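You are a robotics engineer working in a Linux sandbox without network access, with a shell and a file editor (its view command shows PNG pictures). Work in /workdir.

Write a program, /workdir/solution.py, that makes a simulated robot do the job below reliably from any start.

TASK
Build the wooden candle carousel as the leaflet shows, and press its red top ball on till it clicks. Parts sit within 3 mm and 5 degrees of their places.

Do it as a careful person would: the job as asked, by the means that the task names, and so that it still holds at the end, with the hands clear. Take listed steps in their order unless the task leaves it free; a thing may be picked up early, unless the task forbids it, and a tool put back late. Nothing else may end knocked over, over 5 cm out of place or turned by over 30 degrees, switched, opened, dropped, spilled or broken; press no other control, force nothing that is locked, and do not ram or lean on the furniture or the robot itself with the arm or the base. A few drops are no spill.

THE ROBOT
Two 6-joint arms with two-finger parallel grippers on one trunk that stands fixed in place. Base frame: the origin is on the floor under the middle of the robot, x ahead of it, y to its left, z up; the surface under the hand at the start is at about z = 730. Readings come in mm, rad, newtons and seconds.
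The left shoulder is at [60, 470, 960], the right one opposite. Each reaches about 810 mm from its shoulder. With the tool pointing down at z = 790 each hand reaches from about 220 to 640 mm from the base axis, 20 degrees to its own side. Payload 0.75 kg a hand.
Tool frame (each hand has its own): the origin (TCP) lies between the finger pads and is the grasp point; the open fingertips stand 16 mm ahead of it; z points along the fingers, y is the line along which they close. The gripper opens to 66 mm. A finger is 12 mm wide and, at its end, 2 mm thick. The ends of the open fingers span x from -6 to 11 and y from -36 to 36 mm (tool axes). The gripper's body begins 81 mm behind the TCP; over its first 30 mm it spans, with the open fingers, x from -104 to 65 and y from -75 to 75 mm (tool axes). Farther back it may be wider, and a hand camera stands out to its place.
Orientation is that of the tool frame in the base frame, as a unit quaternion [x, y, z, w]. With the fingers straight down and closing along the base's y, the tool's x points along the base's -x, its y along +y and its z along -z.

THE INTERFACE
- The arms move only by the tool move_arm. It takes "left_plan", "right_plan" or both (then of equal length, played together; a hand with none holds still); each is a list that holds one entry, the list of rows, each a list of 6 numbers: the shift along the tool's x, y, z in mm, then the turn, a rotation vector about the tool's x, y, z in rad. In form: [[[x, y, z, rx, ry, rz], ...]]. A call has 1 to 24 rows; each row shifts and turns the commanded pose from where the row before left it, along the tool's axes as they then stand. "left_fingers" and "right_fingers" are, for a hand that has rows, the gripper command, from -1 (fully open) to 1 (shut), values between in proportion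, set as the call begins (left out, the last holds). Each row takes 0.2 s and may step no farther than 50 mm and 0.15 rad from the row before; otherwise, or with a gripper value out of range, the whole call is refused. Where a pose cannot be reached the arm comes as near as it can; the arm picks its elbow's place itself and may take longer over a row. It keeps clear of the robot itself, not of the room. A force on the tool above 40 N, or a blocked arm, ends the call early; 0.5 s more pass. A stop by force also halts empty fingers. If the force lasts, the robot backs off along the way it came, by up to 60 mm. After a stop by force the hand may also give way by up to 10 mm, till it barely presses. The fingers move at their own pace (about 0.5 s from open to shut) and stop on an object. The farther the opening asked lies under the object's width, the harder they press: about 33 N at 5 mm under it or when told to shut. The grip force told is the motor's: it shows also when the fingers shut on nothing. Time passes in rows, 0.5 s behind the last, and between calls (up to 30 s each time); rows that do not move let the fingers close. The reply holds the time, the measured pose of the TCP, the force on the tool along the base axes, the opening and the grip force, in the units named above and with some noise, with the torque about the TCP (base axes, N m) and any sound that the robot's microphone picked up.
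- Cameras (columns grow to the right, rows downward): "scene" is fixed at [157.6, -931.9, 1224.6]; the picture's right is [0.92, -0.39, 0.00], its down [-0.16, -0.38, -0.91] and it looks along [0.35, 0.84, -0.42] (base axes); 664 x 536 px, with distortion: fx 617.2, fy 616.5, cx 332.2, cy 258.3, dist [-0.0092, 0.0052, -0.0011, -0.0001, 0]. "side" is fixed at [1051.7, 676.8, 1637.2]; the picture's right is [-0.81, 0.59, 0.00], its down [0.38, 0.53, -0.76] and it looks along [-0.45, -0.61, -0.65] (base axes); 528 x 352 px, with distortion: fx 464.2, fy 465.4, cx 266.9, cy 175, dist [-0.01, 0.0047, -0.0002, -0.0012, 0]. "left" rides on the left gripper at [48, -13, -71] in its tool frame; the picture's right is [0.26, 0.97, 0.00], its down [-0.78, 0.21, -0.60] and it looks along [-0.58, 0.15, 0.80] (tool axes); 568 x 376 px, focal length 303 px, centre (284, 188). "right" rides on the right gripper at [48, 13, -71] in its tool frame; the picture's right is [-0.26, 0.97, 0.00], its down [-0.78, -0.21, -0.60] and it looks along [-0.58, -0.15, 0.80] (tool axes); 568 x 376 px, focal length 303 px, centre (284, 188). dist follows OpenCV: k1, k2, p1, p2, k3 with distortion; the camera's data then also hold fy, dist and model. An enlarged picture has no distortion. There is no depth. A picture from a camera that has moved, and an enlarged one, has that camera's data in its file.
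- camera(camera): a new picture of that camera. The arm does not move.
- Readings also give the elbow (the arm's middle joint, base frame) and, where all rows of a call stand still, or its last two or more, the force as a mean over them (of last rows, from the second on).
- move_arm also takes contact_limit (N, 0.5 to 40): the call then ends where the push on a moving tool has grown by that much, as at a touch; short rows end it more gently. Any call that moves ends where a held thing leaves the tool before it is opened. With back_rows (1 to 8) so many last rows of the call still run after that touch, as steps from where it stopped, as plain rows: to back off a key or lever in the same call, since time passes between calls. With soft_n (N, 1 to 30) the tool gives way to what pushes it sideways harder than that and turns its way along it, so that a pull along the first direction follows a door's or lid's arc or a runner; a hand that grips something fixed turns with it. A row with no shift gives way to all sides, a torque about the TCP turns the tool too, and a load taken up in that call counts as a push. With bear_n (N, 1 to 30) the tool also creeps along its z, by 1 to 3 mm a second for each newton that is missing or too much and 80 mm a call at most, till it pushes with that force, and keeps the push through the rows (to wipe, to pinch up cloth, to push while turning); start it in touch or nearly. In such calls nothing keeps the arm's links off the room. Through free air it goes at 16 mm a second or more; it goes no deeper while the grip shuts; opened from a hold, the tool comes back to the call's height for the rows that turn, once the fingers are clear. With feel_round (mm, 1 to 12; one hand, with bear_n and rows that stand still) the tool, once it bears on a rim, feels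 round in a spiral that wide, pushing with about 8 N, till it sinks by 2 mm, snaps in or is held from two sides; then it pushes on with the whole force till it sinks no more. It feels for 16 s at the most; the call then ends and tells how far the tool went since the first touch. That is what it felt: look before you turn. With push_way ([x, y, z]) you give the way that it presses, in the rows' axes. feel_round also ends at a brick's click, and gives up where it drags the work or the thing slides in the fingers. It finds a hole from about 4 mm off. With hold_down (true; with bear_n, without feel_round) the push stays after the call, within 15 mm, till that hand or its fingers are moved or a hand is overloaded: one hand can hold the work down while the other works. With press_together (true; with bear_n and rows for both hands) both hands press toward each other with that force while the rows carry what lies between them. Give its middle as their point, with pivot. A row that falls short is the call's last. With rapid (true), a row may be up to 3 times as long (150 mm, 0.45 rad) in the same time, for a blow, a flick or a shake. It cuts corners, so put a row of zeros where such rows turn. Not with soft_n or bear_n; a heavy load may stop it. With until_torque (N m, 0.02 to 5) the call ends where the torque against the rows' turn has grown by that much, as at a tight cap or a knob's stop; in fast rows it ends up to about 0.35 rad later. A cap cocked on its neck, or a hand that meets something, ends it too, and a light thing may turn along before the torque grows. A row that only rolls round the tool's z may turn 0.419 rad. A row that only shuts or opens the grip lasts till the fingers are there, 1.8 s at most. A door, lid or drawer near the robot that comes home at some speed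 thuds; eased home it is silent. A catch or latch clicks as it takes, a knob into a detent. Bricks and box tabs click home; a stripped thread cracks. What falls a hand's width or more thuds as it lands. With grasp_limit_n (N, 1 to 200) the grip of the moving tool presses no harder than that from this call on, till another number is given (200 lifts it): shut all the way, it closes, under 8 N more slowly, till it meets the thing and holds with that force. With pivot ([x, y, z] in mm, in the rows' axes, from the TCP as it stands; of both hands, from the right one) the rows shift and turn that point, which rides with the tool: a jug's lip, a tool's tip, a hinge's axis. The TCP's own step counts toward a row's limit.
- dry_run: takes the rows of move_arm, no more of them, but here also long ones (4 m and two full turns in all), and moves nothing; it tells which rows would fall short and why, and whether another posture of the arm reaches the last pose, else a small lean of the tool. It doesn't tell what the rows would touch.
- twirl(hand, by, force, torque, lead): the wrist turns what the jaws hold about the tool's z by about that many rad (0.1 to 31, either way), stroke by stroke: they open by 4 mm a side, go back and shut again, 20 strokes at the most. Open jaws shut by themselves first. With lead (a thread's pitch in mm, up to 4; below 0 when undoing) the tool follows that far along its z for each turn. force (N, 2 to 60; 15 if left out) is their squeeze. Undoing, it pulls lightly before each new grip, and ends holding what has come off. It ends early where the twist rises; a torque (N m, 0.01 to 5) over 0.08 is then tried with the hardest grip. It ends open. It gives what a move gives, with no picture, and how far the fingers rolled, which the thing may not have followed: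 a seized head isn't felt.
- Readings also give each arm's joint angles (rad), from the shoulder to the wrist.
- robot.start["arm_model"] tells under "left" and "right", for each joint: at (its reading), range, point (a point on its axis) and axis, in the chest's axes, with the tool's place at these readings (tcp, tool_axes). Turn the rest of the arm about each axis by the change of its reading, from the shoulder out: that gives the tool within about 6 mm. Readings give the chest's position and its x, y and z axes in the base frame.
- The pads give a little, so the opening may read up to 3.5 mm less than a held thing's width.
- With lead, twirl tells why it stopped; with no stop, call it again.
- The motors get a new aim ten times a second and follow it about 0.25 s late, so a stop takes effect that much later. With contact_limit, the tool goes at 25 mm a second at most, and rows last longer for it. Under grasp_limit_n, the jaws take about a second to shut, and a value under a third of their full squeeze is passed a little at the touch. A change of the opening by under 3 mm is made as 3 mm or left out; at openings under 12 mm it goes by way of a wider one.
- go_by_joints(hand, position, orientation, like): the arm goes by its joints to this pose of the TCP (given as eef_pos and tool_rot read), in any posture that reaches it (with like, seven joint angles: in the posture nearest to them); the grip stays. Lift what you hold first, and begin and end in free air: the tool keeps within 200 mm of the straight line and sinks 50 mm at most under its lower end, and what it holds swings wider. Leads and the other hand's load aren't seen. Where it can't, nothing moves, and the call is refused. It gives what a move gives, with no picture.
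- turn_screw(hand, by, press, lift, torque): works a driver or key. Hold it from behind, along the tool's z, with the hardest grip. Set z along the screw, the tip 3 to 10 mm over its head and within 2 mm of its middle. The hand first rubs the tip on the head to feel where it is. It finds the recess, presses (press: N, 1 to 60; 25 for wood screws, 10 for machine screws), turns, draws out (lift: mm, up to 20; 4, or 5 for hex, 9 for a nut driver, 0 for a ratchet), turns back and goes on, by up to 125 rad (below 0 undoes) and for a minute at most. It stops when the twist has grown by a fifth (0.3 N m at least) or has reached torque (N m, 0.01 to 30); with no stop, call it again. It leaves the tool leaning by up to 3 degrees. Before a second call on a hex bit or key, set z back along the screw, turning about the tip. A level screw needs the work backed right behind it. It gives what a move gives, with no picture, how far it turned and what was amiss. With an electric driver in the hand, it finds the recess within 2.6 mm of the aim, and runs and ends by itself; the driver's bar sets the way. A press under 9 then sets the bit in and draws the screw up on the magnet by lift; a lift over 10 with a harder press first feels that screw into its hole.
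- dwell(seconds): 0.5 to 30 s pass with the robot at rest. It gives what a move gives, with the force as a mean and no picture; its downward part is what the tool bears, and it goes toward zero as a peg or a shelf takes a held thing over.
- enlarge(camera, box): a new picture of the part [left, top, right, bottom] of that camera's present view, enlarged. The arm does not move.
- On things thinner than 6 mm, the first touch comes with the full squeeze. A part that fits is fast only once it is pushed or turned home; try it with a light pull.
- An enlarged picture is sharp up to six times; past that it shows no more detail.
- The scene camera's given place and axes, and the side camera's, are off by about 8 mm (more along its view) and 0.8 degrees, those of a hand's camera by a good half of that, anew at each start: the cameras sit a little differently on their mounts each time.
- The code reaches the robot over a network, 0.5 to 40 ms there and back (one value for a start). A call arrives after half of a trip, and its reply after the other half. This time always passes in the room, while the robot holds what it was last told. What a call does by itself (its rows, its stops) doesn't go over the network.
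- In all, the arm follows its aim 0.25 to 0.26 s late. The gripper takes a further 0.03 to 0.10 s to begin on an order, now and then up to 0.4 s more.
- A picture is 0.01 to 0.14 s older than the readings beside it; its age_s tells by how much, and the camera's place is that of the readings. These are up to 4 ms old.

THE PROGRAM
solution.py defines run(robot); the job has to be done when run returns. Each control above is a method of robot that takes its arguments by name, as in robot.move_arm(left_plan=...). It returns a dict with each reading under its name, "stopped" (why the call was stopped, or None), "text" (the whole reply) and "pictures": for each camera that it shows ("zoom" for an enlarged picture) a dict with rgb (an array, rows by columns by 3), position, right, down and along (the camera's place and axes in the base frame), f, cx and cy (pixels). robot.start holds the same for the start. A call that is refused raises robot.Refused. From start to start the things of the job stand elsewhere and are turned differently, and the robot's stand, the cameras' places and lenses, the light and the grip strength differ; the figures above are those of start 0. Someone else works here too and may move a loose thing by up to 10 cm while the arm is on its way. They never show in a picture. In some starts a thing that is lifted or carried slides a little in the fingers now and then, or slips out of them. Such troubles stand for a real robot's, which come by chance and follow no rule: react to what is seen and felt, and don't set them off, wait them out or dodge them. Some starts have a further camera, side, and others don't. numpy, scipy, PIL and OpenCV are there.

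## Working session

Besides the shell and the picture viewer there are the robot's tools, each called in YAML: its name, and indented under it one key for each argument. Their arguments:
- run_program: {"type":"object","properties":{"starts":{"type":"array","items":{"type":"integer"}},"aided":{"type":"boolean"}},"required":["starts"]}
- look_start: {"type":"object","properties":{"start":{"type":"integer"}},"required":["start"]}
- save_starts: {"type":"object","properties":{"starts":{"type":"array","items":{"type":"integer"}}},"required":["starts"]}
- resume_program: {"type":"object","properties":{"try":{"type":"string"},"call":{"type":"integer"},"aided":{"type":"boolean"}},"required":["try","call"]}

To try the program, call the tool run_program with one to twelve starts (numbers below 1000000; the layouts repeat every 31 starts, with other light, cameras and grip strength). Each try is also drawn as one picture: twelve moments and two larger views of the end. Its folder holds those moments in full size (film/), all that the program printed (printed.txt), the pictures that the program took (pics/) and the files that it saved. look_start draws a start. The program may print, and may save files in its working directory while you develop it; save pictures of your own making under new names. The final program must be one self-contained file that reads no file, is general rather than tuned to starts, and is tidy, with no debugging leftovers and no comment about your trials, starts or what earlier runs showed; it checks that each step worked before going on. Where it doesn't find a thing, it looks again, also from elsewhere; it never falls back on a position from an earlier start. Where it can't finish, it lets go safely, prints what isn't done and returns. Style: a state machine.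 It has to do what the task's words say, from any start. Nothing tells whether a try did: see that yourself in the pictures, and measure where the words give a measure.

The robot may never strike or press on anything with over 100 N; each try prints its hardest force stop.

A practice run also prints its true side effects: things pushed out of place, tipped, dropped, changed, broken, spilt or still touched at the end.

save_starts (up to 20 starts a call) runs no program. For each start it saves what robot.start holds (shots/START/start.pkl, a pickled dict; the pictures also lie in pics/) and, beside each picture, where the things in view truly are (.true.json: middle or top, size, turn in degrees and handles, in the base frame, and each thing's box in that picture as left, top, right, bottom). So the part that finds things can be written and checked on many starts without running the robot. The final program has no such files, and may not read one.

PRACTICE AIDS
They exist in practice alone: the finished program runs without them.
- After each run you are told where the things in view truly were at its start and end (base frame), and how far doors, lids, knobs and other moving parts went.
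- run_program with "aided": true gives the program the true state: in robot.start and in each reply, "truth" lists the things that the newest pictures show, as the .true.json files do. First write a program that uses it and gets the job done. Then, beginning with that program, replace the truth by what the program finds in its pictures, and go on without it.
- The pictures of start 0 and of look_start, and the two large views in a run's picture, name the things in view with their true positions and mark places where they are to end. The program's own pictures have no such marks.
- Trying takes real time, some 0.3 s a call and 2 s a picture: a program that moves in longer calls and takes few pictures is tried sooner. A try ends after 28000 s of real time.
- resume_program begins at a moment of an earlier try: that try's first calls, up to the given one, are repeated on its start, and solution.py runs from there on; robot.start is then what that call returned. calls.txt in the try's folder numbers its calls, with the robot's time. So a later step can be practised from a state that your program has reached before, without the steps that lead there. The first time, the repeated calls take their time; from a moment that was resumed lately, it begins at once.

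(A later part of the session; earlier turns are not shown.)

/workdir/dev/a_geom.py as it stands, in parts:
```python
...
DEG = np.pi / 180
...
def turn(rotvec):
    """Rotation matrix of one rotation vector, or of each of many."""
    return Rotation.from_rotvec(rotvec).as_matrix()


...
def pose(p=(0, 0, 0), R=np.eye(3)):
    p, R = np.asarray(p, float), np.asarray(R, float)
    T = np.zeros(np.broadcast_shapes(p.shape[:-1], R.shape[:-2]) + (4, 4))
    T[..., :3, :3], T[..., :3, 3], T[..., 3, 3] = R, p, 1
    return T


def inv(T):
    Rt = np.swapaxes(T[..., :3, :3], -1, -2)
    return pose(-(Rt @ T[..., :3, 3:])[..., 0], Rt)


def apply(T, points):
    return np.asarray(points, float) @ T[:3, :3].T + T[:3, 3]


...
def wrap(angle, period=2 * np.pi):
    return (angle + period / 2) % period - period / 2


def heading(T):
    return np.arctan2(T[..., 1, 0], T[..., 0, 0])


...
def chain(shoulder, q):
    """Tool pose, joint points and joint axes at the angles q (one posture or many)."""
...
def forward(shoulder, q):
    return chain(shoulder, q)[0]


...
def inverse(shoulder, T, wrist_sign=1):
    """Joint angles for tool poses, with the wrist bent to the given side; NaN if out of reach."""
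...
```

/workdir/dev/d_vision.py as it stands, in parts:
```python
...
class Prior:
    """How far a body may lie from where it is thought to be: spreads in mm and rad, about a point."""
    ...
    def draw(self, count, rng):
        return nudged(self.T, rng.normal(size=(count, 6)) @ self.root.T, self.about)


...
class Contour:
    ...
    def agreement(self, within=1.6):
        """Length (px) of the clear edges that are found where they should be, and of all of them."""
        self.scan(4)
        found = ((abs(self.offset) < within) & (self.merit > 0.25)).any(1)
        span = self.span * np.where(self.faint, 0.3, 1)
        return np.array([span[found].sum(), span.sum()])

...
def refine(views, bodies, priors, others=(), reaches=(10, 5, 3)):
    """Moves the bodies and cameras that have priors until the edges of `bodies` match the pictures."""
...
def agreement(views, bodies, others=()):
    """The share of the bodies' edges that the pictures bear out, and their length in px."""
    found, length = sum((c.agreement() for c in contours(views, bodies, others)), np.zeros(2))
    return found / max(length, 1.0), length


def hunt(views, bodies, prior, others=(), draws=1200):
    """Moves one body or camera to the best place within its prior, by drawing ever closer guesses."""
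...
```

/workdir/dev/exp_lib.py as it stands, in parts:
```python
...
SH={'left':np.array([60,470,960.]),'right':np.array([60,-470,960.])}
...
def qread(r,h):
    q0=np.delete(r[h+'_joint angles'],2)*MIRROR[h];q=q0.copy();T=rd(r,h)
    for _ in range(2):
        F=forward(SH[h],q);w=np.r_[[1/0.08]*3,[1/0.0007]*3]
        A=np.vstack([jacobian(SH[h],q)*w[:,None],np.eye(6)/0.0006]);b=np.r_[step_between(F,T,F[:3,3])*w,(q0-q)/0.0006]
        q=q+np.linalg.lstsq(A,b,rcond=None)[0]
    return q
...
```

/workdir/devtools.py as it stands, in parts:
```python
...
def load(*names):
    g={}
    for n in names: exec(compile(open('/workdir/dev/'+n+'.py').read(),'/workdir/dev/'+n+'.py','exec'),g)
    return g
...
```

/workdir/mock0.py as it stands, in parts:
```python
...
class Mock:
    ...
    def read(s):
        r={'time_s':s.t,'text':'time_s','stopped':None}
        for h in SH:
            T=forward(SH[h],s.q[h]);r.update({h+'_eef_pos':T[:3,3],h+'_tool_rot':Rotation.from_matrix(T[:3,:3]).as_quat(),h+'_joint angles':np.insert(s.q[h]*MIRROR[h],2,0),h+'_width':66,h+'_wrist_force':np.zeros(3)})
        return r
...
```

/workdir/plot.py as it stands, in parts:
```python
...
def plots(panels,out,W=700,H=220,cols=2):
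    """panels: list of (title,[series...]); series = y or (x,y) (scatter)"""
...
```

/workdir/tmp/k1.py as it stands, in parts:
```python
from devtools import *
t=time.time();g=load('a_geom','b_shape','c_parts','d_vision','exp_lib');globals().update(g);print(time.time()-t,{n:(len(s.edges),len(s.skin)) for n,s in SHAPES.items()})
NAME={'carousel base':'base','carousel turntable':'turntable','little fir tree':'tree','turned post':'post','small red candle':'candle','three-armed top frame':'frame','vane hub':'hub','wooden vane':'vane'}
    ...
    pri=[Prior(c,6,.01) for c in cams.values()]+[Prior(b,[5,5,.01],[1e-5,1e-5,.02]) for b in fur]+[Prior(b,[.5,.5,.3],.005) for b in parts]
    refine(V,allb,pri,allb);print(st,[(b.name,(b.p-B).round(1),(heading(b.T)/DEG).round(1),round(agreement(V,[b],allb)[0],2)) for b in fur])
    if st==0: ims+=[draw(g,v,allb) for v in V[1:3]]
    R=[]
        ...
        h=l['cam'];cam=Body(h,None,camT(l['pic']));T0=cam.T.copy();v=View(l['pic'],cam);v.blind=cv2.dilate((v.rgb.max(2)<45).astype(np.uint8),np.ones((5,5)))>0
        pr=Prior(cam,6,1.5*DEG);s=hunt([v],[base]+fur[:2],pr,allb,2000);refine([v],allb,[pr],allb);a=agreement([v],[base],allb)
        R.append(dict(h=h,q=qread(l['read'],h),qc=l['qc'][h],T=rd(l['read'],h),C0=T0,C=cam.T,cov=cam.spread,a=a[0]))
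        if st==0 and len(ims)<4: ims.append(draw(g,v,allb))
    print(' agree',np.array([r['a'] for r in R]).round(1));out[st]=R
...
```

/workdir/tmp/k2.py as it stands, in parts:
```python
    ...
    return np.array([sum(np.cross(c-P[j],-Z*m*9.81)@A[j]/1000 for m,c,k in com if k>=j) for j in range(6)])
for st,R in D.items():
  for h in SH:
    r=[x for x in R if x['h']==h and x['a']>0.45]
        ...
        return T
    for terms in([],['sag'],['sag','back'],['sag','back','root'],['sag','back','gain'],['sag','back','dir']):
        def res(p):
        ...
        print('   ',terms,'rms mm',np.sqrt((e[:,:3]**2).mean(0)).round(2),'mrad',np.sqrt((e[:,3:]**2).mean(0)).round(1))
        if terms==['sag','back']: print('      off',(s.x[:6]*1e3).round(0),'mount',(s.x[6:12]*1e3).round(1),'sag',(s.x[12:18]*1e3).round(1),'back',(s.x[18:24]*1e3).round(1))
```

```bash
cd /workdir && cat > tmp/k4.py <<'EOF'
from devtools import *
g=load('a_geom','exp_lib');globals().update(g)
from scipy.optimize import least_squares
D=pickle.load(open('tmp/kin.pkl','rb'))
def torque(h,q):
    T,P,A=chain(SH[h],q)
    com=[(0.8,(P[1]+P[2])/2+0.2*(P[2]-P[1]),1),(0.32,P[2]+(P[3]-P[2])*0.3,2),(0.41,P[2]+(P[3]-P[2])*0.84,3),(0.12,P[3]+T[:3,2]*47,4),(0.6,apply(T,[-24,0,-95]),5)]
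    return np.array([sum(np.cross(c-P[j],-Z*m*9.81)@A[j]/1000 for m,c,k in com if k>=j) for j in range(6)])
for st,h in ((14,'right'),(15,'left')):
    R=D[st];r=[x for x in R if x['h']==h and x['a']>0.45]
    M=np.array([inv(x['T'])@x['C0'] for x in r]);Q=np.array([x['q'] for x in r]);tau=np.array([torque(h,x['q']) for x in r])
    def dqs(p):
        T=np.array([x['C'] for x in r])@inv(pose(p[:3]*1000,turn(p[3:]))@M[0])
        return np.array([wrap(inverse(SH[h],t,np.sign(q[4]))-q) for t,q in zip(T,Q)])
    s=least_squares(lambda p:np.r_[((dqs(p)-np.median(dqs(p),0))/[.003,.004,.004,.02,.01,.02]).ravel(),p/[.004,.004,.004,.008,.008,.008]],np.zeros(6),loss='soft_l1')
    print(st,h,s.x*1e3);dq=dqs(s.x)*1e3;mv=np.diff(np.vstack([Q[:1],Q]),axis=0)
    for i in np.argsort(tau[:,3]): print(dq[i].round().astype(int),'q',Q[i,3:].round(1),'tau',tau[i,3:].round(2),'mv',''.join('+' if m>0 else '-' for m in mv[i]))
EOF
./py tmp/k4.py
```

```text
14 right [-1.026  1.404  1.181 -8.084  5.739  0.003]
[ 36  -6  29 -99 -35  48] q [0.5 1.3 2.5] tau [-0.24  0.18 -0.02] mv -+-+-+
[ 32  22 -22 -92   1  43] q [0.6 0.9 2.1] tau [-0.2   0.26  0.01] mv -+-+-+
[  45   14   -8 -109   -8   61] q [0.3 1.3 0.1] tau [-0.18  0.17  0.05] mv ------
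[  39   16  -17 -107    1   57] q [ 0.1  1.8 -0.1] tau [-0.05  0.02  0.01] mv ---++-
[ 17  13 -13 -77  -5  30] q [-0.2  1.5 -0.6] tau [ 0.04  0.05 -0.01] mv --++++
[  6   4  -5 -60  -8  16] q [-0.   1.5  0.3] tau [ 0.06  0.11 -0.01] mv --++-+
[  2   1  -1 -53 -16  10] q [-0.1  1.5  0.2] tau [ 0.08  0.07 -0.01] mv +-+-+-
[  40   18  -18 -106    0   58] q [-0.   1.7  0.4] tau [ 0.08  0.07 -0.01] mv -+--+-
[  39   30  -45 -105   16   55] q [-0.   1.5  0.5] tau [ 0.08  0.12 -0.  ] mv -++++-
[  40   19  -20 -107    1   56] q [-0.   1.5  0.7] tau [ 0.09  0.09 -0.  ] mv --++-+
[  38   17  -21 -103   -4   54] q [0.  1.2 1.1] tau [0.1  0.17 0.02] mv -+--+-
[ 33  10 -11 -94 -10  37] q [0.  1.  1.7] tau [0.11 0.26 0.06] mv +-++-+
[ 24  12  -8 -90 -15  43] q [-0.4  1.3 -2.2] tau [ 0.15  0.15 -0.01] mv -+----
[  42   15  -10 -112   -4   61] q [-0.4  1.2 -0.4] tau [ 0.16  0.12 -0.05] mv +-+---
[  3  -9   9 -65 -22  22] q [-0.2  1.8  0.2] tau [ 0.18 -0.03 -0.04] mv ---+++
[  37   13  -12 -109   -2   53] q [-0.6  1.5 -1.1] tau [ 0.24  0.   -0.02] mv --++-+
[ 29   3  -9 -87 -14  36] q [-0.3  0.9  2.4] tau [0.28 0.28 0.08] mv +++--+
[ 24  36 -71 -90  18  10] q [-0.6  1.6 -1.3] tau [ 0.3  -0.01 -0.02] mv ++--++
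[  35   17  -20 -106    0   52] q [-0.6  1.6 -1.1] tau [ 0.3   0.   -0.03] mv ++----
[  36   14  -14 -108    0   54] q [-0.6  1.9 -0.8] tau [ 0.31 -0.   -0.04] mv ++--+-
[ 35  23 -40 -97   4  42] q [-0.5  1.1  2.6] tau [0.38 0.12 0.08] mv ++--++
[  36   24  -37 -105   10   45] q [-0.5  1.8  0.5] tau [ 0.38 -0.08 -0.08] mv ++---+
[ 12  28 -86 -49   0 -22] q [-1.   1.3 -2.3] tau [ 0.5  -0.06  0.08] mv +++---
[ 16  15 -46 -73  -9  20] q [-1.2  1.3 -1.7] tau [ 0.52 -0.15  0.04] mv ++--+-
15 left [-10.407   4.503   0.228   5.114  -7.419   0.055]
[  9  11 -16 -52  56   1] q [1.6 0.6 1.1] tau [-0.29 -0.17  0.02] mv -+++-+
[ 28 -11  32 -46  -3 -42] q [0.7 1.1 1.9] tau [-0.28  0.17  0.01] mv +-++-+
[ 31  -1  11 -64  18 -21] q [ 0.2  1.  -2.1] tau [-0.26  0.29 -0.08] mv -+--+-
[ 18   8   4 -34  23 -46] q [ 0.3  1.2 -0.6] tau [-0.22  0.2   0.02] mv -+--+-
[ 15   7   0 -20  44 -48] q [1.4 0.3 1.7] tau [-0.18 -0.04 -0.03] mv -+---+
[ 24  -1  14 -46  13 -35] q [0.3 1.7 0.5] tau [-0.16  0.11  0.04] mv -+-++-
[ 27   0  -1 -58  22 -20] q [1.5 0.4 1.1] tau [-0.15 -0.08  0.04] mv +-++-+
[ 34   4 -10 -63  23   3] q [0.6 0.9 1.6] tau [-0.15  0.17  0.04] mv +-++-+
[ 20   7   4 -34  21 -45] q [ 0.1  1.2 -0.5] tau [-0.13  0.23  0.  ] mv --++--
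[ 11   7 -18  -3  51 -56] q [0.5 0.4 2.5] tau [-0.11  0.32 -0.01] mv +-+--+
[ 22  -5  21 -46  14 -29] q [ 0.   1.7 -0.8] tau [-0.1   0.18 -0.01] mv -+-++-
[ 19  11 -16 -44  38 -39] q [ 0.   1.6 -0.5] tau [-0.09  0.15 -0.  ] mv -+-+--
[ 27   7  -5 -51  29 -33] q [-0.   1.2 -0.6] tau [-0.06  0.25 -0.02] mv -+-++-
[ 24   6  -2 -44  23 -43] q [-0.  1. -0.] tau [ 0.02  0.28 -0.01] mv +-+--+
[ 25   6  -5 -47  25 -37] q [-0.   1.2  0.1] tau [0.02 0.22 0.  ] mv ------
[ 19   5  -2 -27  18 -63] q [-0.3  0.7 -0.2] tau [ 0.06  0.33 -0.05] mv --++-+
[ 25   4  -2 -46  23 -39] q [-0.1  1.1  0.5] tau [0.1  0.23 0.  ] mv ++-+++
[ 24   1   2 -49  16 -36] q [0.  1.3 0.9] tau [0.11 0.21 0.02] mv ++--+-
[  -4   -4    8   24  -12 -112] q [-0.5  0.7 -0.2] tau [ 0.11  0.3  -0.07] mv +-+--+
[ 22   8 -13 -45  30 -44] q [-0.5  0.9 -1.3] tau [ 0.13  0.3  -0.07] mv +-+---
[ 25  -3   3 -57  14 -28] q [-0.1  0.8  2.6] tau [0.14 0.35 0.06] mv ++---+
[ 23   3  -1 -47  22 -42] q [-0.5  1.  -0.3] tau [ 0.18  0.26 -0.07] mv +---+-
[ 23   7 -17 -51  30 -41] q [-0.5  1.7  0.5] tau [ 0.38  0.02 -0.07] mv ++--+-
```

```bash
cd /workdir && python3 - <<'EOF'
s=open('tmp/k1.py').read()
s=s.replace("    R=[]\n","    R=[];OFF=pickle.load(open('tmp/off.pkl','rb'))\n")
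s=s.replace("pr=Prior(cam,6,1.5*DEG);s=hunt([v],[base]+fur[:2],pr,allb,2000);refine([v],allb,[pr],allb)","p,M0=OFF[st,h];cam.T=forward(SH[h],qread(l['read'],h)+p[:6])@pose(p[6:9]*1000,turn(p[9:12]))@M0;pr=Prior(cam,10,2*DEG);refine([v],allb,[pr],allb,(14,8,5,3,3))")
s=s.replace("if st==0 and len(ims)<4","if st==14 and h=='right' and len(ims)<4").replace("if st==0: ims+=[draw(g,v,allb) for v in V[1:3]]","")
s=s.replace("print(time.time()-t,{n:(len(s.edges),len(s.skin)) for n,s in SHAPES.items()})","").replace(";print(st,[(b.name,(b.p-B).round(1),(heading(b.T)/DEG).round(1),round(agreement(V,[b],allb)[0],2)) for b in fur])","")
open('tmp/k1b.py','w').write(s)
s=open('tmp/k2.py').read()
s=s.replace("for st,R in D.items():","OFF={}\nfor st,R in D.items():").replace("for terms in([],['sag'],['sag','back'],['sag','back','root'],['sag','back','gain'],['sag','back','dir']):","for terms in([],['sag'],['sag','root'],['sag','root','back','dir']):")
s=s.replace("        if terms==['sag','back']:","        if not terms: OFF[st,h]=s.x[:12],M[0]\n        if terms==['sag','root']:").replace("'back',(s.x[18:24]*1e3).round(1)","'root',(s.x[30:36]*1e3).round(1)")
s+="pickle.dump(OFF,open('tmp/off.pkl','wb'))\n"
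open('tmp/k2.py','w').write(s)
EOF
./py tmp/k2.py >/dev/null; ./py tmp/k1b.py; ./py tmp/k2.py | grep -v raw
```

```text
 agree [0.6 0.6 0.7 0.6 0.6 0.9 0.6 0.6 0.6 0.8 0.6 0.9 0.6 0.6 0.6 0.6 0.6 0.8 0.6 0.6 0.6 0.6 0.6 0.6 0.9 0.7 0.9 0.6 0.6 0.6 0.6 0.6 0.6 0.6 0.7 0.6 0.5 0.6 0.6 0.6 0.7 0.9 0.6 0.6 0.7 0.9 0.6 0.6]
 agree [0.6 0.6 1.  0.6 0.6 0.7 0.7 0.6 0.6 0.7 0.6 0.6 0.6 0.6 0.6 0.9 0.8 0.6 0.9 0.7 0.6 0.6 0.6 0.6 0.6 0.9 0.7 0.6 0.6 0.6 0.6 0.7 0.6 0.6 0.7 0.7 0.9 0.9 0.8 0.9 0.6 0.8 0.6 0.6 0.8 0.6 0.6 0.7]
 agree [0.6 0.7 0.6 0.6 0.7 0.6 0.6 0.6 0.6 0.6 0.9 0.9 0.6 0.6 0.6 0.6 0.6 0.6 0.7 0.7 0.7 0.7 0.7 0.6 0.6 0.5 0.6 0.9 0.7 0.9 0.9 0.6 0.7 0.6 0.6 0.7 0.9 0.6 0.6 0.9 0.6 0.5 0.6 0.6 0.6 0.7 0.3 0.9]
    [] rms mm [0.65 0.49 0.51] mrad [2.4 3.2 1.4]
    ['sag'] rms mm [0.62 0.54 0.49] mrad [2.1 3.1 1.3]
    ['sag', 'root'] rms mm [0.37 0.3  0.45] mrad [1.2 2.1 1. ]
      off [ -3. -10.  -2.  20.  23. -16.] mount [ -2.7  -1.1   6.7   8.9  -5.3 -16.1] sag [-0.   0.2 -0.8 -4.8 -2.1  1.9] root [ 3.6 -0.4 -0.9  7.1  6.  -3.4]
    ['sag', 'root', 'back', 'dir'] rms mm [0.36 0.29 0.41] mrad [1.3 2.1 0.9]
    [] rms mm [0.79 0.3  0.8 ] mrad [2.  3.8 1.7]
    ['sag'] rms mm [0.81 0.33 0.56] mrad [1.9 3.3 1.6]
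    ['sag', 'root'] rms mm [0.71 0.3  0.43] mrad [2.  2.7 1.4]
      off [-0. -7. 16. -0. -2.  1.] mount [-0.6  0.3  1.5 -2.9 -3.6  1. ] sag [-0.   0.4 -5.1 -5.   3.1  1.6] root [-1.  -0.1 -1.3 -4.4 -0.1 -0.2]
    ['sag', 'root', 'back', 'dir'] rms mm [0.7  0.32 0.41] mrad [1.9 2.7 1.4]
    [] rms mm [1.11 1.21 0.9 ] mrad [3.8 3.7 2.6]
    ['sag'] rms mm [1.02 1.05 0.87] mrad [4.2 3.4 2.3]
    ['sag', 'root'] rms mm [0.67 0.61 0.79] mrad [3.2 3.  1.4]
      off [  7.  -8.   3. -29.  38.   3.] mount [ 6.3 -3.3 -2.6 -6.4  0.   2.9] sag [ 0.   0.4 -1.1 -9.6 -7.9 -4.8] root [ 6.1 -0.6 -2.1  3.6  3.7  6.5]
    ['sag', 'root', 'back', 'dir'] rms mm [0.68 0.61 0.78] mrad [3.1 3.  1.3]
    [] rms mm [0.62 0.51 0.46] mrad [2.2 2.9 2.1]
    ['sag'] rms mm [0.62 0.49 0.39] mrad [2.2 3.  2.1]
    ['sag', 'root'] rms mm [0.6  0.44 0.36] mrad [2.1 2.8 2.1]
      off [  21.    4.    2. -112.   -3.   30.] mount [-1.9  2.7  4.  -9.9 11.1 29.6] sag [ 0.  -0.1 -2.1  1.1 -3.1 -0.8] root [-0.2  1.3 -0.2 -3.1  0.2 20.7]
    ['sag', 'root', 'back', 'dir'] rms mm [0.58 0.43 0.35] mrad [2.  2.9 1.9]
    [] rms mm [0.51 0.63 0.66] mrad [1.2 2.3 1.1]
    ['sag'] rms mm [0.57 0.56 0.59] mrad [1.5 1.7 0.9]
    ['sag', 'root'] rms mm [0.33 0.31 0.35] mrad [1.1 1.3 0.8]
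      off [ 11.   1.   6. -64.  20. -17.] mount [-11.4   4.3   1.7  -2.3  -2.5 -17.4] sag [-0.  -0.   0.1 -6.4 -1.4  0.8] root [ 4.1  2.8  0.2  1.6 -7.4 11.4]
    ['sag', 'root', 'back', 'dir'] rms mm [0.32 0.3  0.35] mrad [1.  1.3 0.8]
    [] rms mm [0.75 0.71 1.08] mrad [2.6 5.4 1.9]
    ['sag'] rms mm [0.77 0.69 1.09] mrad [2.8 4.6 2. ]
    ['sag', 'root'] rms mm [0.8  0.56 0.56] mrad [1.9 2.6 1.4]
      off [  4.  -3.   4. -20. -26.  31.] mount [ 1.8 -0.8  5.8  4.7  1.6 30.5] sag [0.  0.5 1.9 8.1 6.8 5.7] root [ -3.3   1.4   0.3  -1.8 -11.    3.7]
    ['sag', 'root', 'back', 'dir'] rms mm [0.81 0.6  0.5 ] mrad [1.5 2.7 1.3]
```

```bash
cd /workdir
cat > tmp/k5.py <<'EOF'
from devtools import *
g=load('a_geom','exp_lib');globals().update(g)
from plot import plots
D=pickle.load(open('tmp/kin.pkl','rb'))
def torque(h,q):
    T,P,A=chain(SH[h],q)
    com=[(0.8,(P[1]+P[2])/2+0.2*(P[2]-P[1]),1),(0.32,P[2]+(P[3]-P[2])*0.3,2),(0.41,P[2]+(P[3]-P[2])*0.84,3),(0.12,P[3]+T[:3,2]*47,4),(0.6,apply(T,[-24,0,-95]),5)]
    return np.array([sum(np.cross(c-P[j],-Z*m*9.81)@A[j]/1000 for m,c,k in com if k>=j) for j in range(6)])
for st,R in D.items():
  for h in SH:
    r=[x for x in R if x['h']==h]
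    Q=np.array([x['q'] for x in r]);Qc=np.array([x['qc'] for x in r]);tau=np.array([torque(h,x['q']) for x in r])[1:];mv=np.diff(Qc,axis=0);e=(Q-Qc)[1:]*1e3
    out=[]
    for j in range(6):
        ok=abs(mv[:,j])>0.05;s=np.sign(mv[ok,j]);t=tau[ok,j]
        A=np.c_[t,-s,-s*abs(t)] if j in(1,2,3,4) else np.c_[-s]
        c=np.linalg.lstsq(A,e[ok,j],rcond=None)[0];out.append('%s~%.1f'%(c.round(1),np.std(A@c-e[ok,j])))
    print(st,h[0],' '.join(out))
print(tau.min(0),tau.max(0))
W=pickle.load(open('runs/007_start0/walk.pkl','rb'));qc=np.array([w[0] for w in W]);q=np.array([w[1] for w in W]);print(torque('right',q[0]),q[0])
plots([('q%d'%j,[(qc[:,j]-qc[0,j])*1e3,(q[:,j]-qc[0,j])*1e3]) for j in range(6)],'tmp/a.png',660,300,2)
EOF
./py tmp/k5.py
```

```text
0 l [2.1]~1.2 [2.1 6.7 1.4]~3.0 [-1.8 35.7 -8.8]~6.0 [6.7 1.5 7.7]~4.3 [ 29.2  10.4 -19.7]~4.9 [1.9]~5.3
0 r [1.8]~1.8 [ 1.5 19.8 -0.3]~3.3 [-1.1 14.9 -3.3]~6.2 [-12.4   1.5   5.2]~4.3 [ 2.2 -0.6 32.2]~4.6 [3.7]~3.4
14 l [3.2]~1.9 [2.1 4.4 1.8]~4.7 [-1.2  3.9  0.8]~6.2 [ 0.9  5.9 -9.5]~4.3 [ 8.2  0.9 23.2]~5.6 [3.7]~5.3
14 r [1.6]~2.0 [ 1.5 11.5  1.1]~3.4 [ -1.6 -80.6  24.6]~6.9 [-8.3  1.1  8.3]~3.1 [11.3  1.  22. ]~4.6 [3.6]~3.3
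15 l [2.]~2.2 [ 1.5 11.5  1.2]~4.4 [ -0.6  57.8 -14.9]~6.4 [ 8.7  3.3 -0.8]~7.1 [ 12.5   9.2 -24.2]~5.2 [3.7]~6.9
15 r [27.8]~66.4 [  12.5 -294.5   46.9]~114.3 [-28.  -49.8  25. ]~218.6 [  21.6  158.  -566.5]~139.9 [623.7 -31.  322.8]~114.7 [2.8]~179.5
[ 0.     6.344  3.143 -0.267 -0.195 -0.063] [0.    8.774 3.64  0.423 0.319 0.068]
[0.    7.796 3.457 0.001 0.309 0.   ] [0.579 0.605 1.363 0.    0.913 0.005]
```

View /workdir/tmp/a.png

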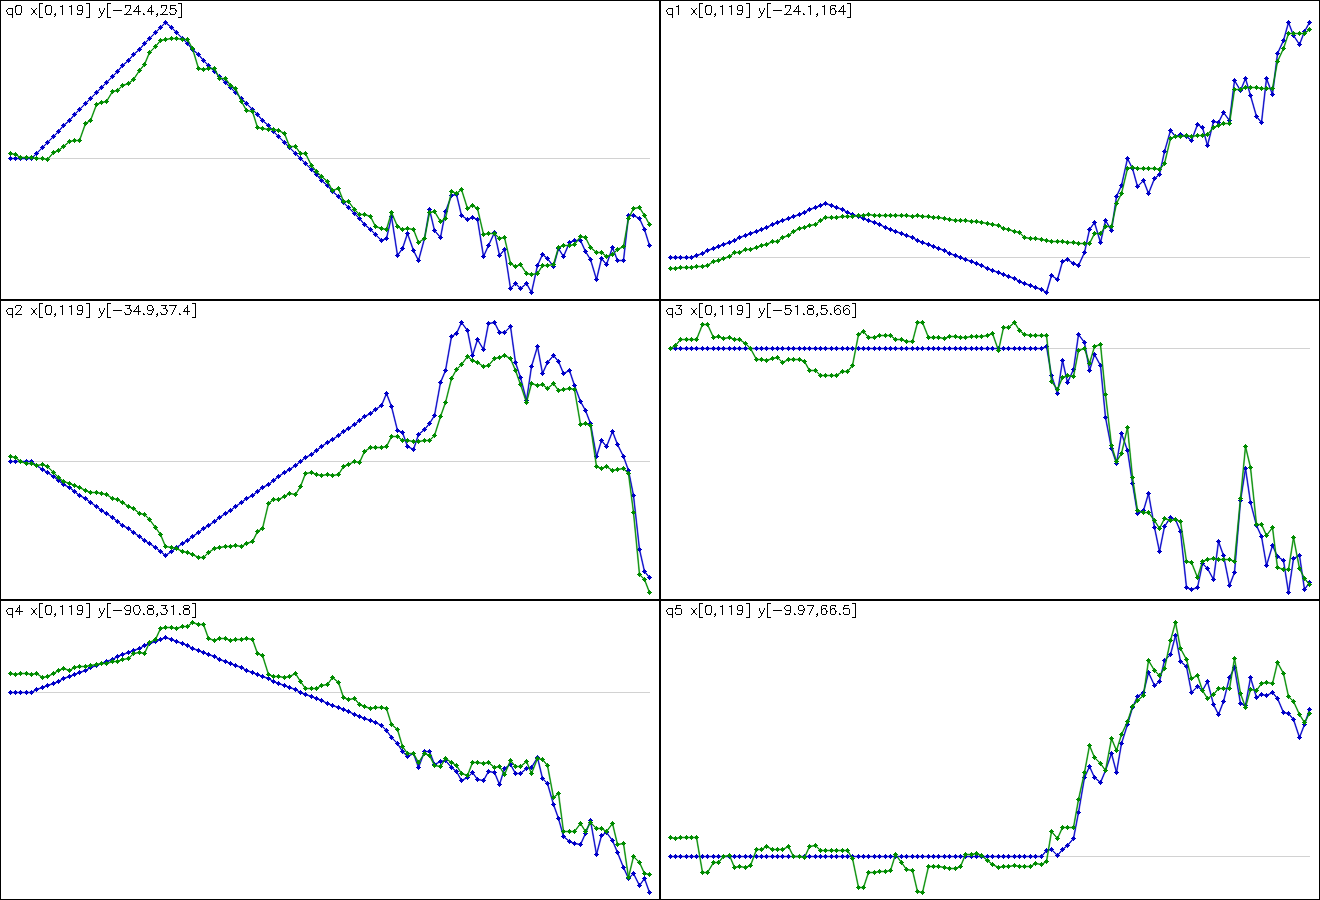

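```bash
cd /workdir && cat > tmp/k6.py <<'EOF'
from devtools import *
g=load('a_geom','exp_lib');globals().update(g)
D=pickle.load(open('tmp/kin.pkl','rb'))
r=[x for x in D[15] if x['h']=='right']
k=[i for i,x in enumerate(r) if abs(x['q']-x['qc']).max()>0.05][0]
for x in r[k-2:k+3]: print(x['qc'].round(2),((x['q']-x['qc'])*1e3).round())
L=pickle.load(open('runs/010_start15/log.pkl','rb'))
print(L[-1]['read']['text'])
EOF
./py tmp/k6.py; grep -n "" runs/010_start15/calls.txt | sed -n '1,3p;60,64p' | cut -c1-200
```

```text
[ 1.19  0.74  1.09 -0.77  1.81 -0.42] [ -1.   0. -12.  -2.  10.  -4.]
[ 0.93  0.84  0.87 -0.09  1.45  1.37] [  5.   1. -16.  -9.  21.  -4.]
[ 0.98  0.15  1.96  1.92 -0.59  1.35] [ -16.  239. -335. -731.  611.  133.]
[ 0.89  0.53  1.11 -0.03  1.15  2.23] [ 224.  295. -602.   33.  158. -627.]
[ 0.72  0.25  1.4   0.03  1.64 -0.25] [ 216.  509. -890. -232.  181. -622.]
time_s: 189.4
left_eef_pos: [276.7, 471.0, 1153.3]
left_tool_rot: [-0.003, 0.975, -0.01, 0.22]
left_wrist_force: [0.2, -0.4, -0.2]
left_moment: [0.02, 0.01, -0.01]
left_width: 65.9
left_finger_force: 0.2
left_joint angles: [-0.033, -0.705, 0.0, 1.913, 0.031, 1.492, -0.023]
left_elbow: [-89.1, 465.1, 1227.0]
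right_eef_pos: [414.1, -54.3, 1030.4]
right_tool_rot: [0.764, -0.638, 0.096, -0.029]
right_wrist_force: [9.8, 14.0, 2.0]
right_moment: [0.33, -0.15, 0.08]
right_width: 65.9
right_finger_force: 0.0
right_joint angles: [0.937, 0.757, 0.0, 0.513, -0.202, 1.822, -0.869]
right_elbow: [207.8, -268.9, 1137.0]
right joints allow a turn about the tool's z of: [3.84, -2.094]
chest position: [0.0, 0.0, 959.9]
chest axes: [[1.0, 0.0, 0.0], [0.0, 1.0, 0.0], [0.0, 0.0, 1.0]]
1:1 4.0 s move_arm
2:2 6.9 s move_arm
3:3 6.9 s enlarge
60:60 95.5 s move_arm
61:61 96.2 s move_arm
62:62 100.1 s move_arm
63:63 100.1 s camera
64:64 101.8 s move_arm
```

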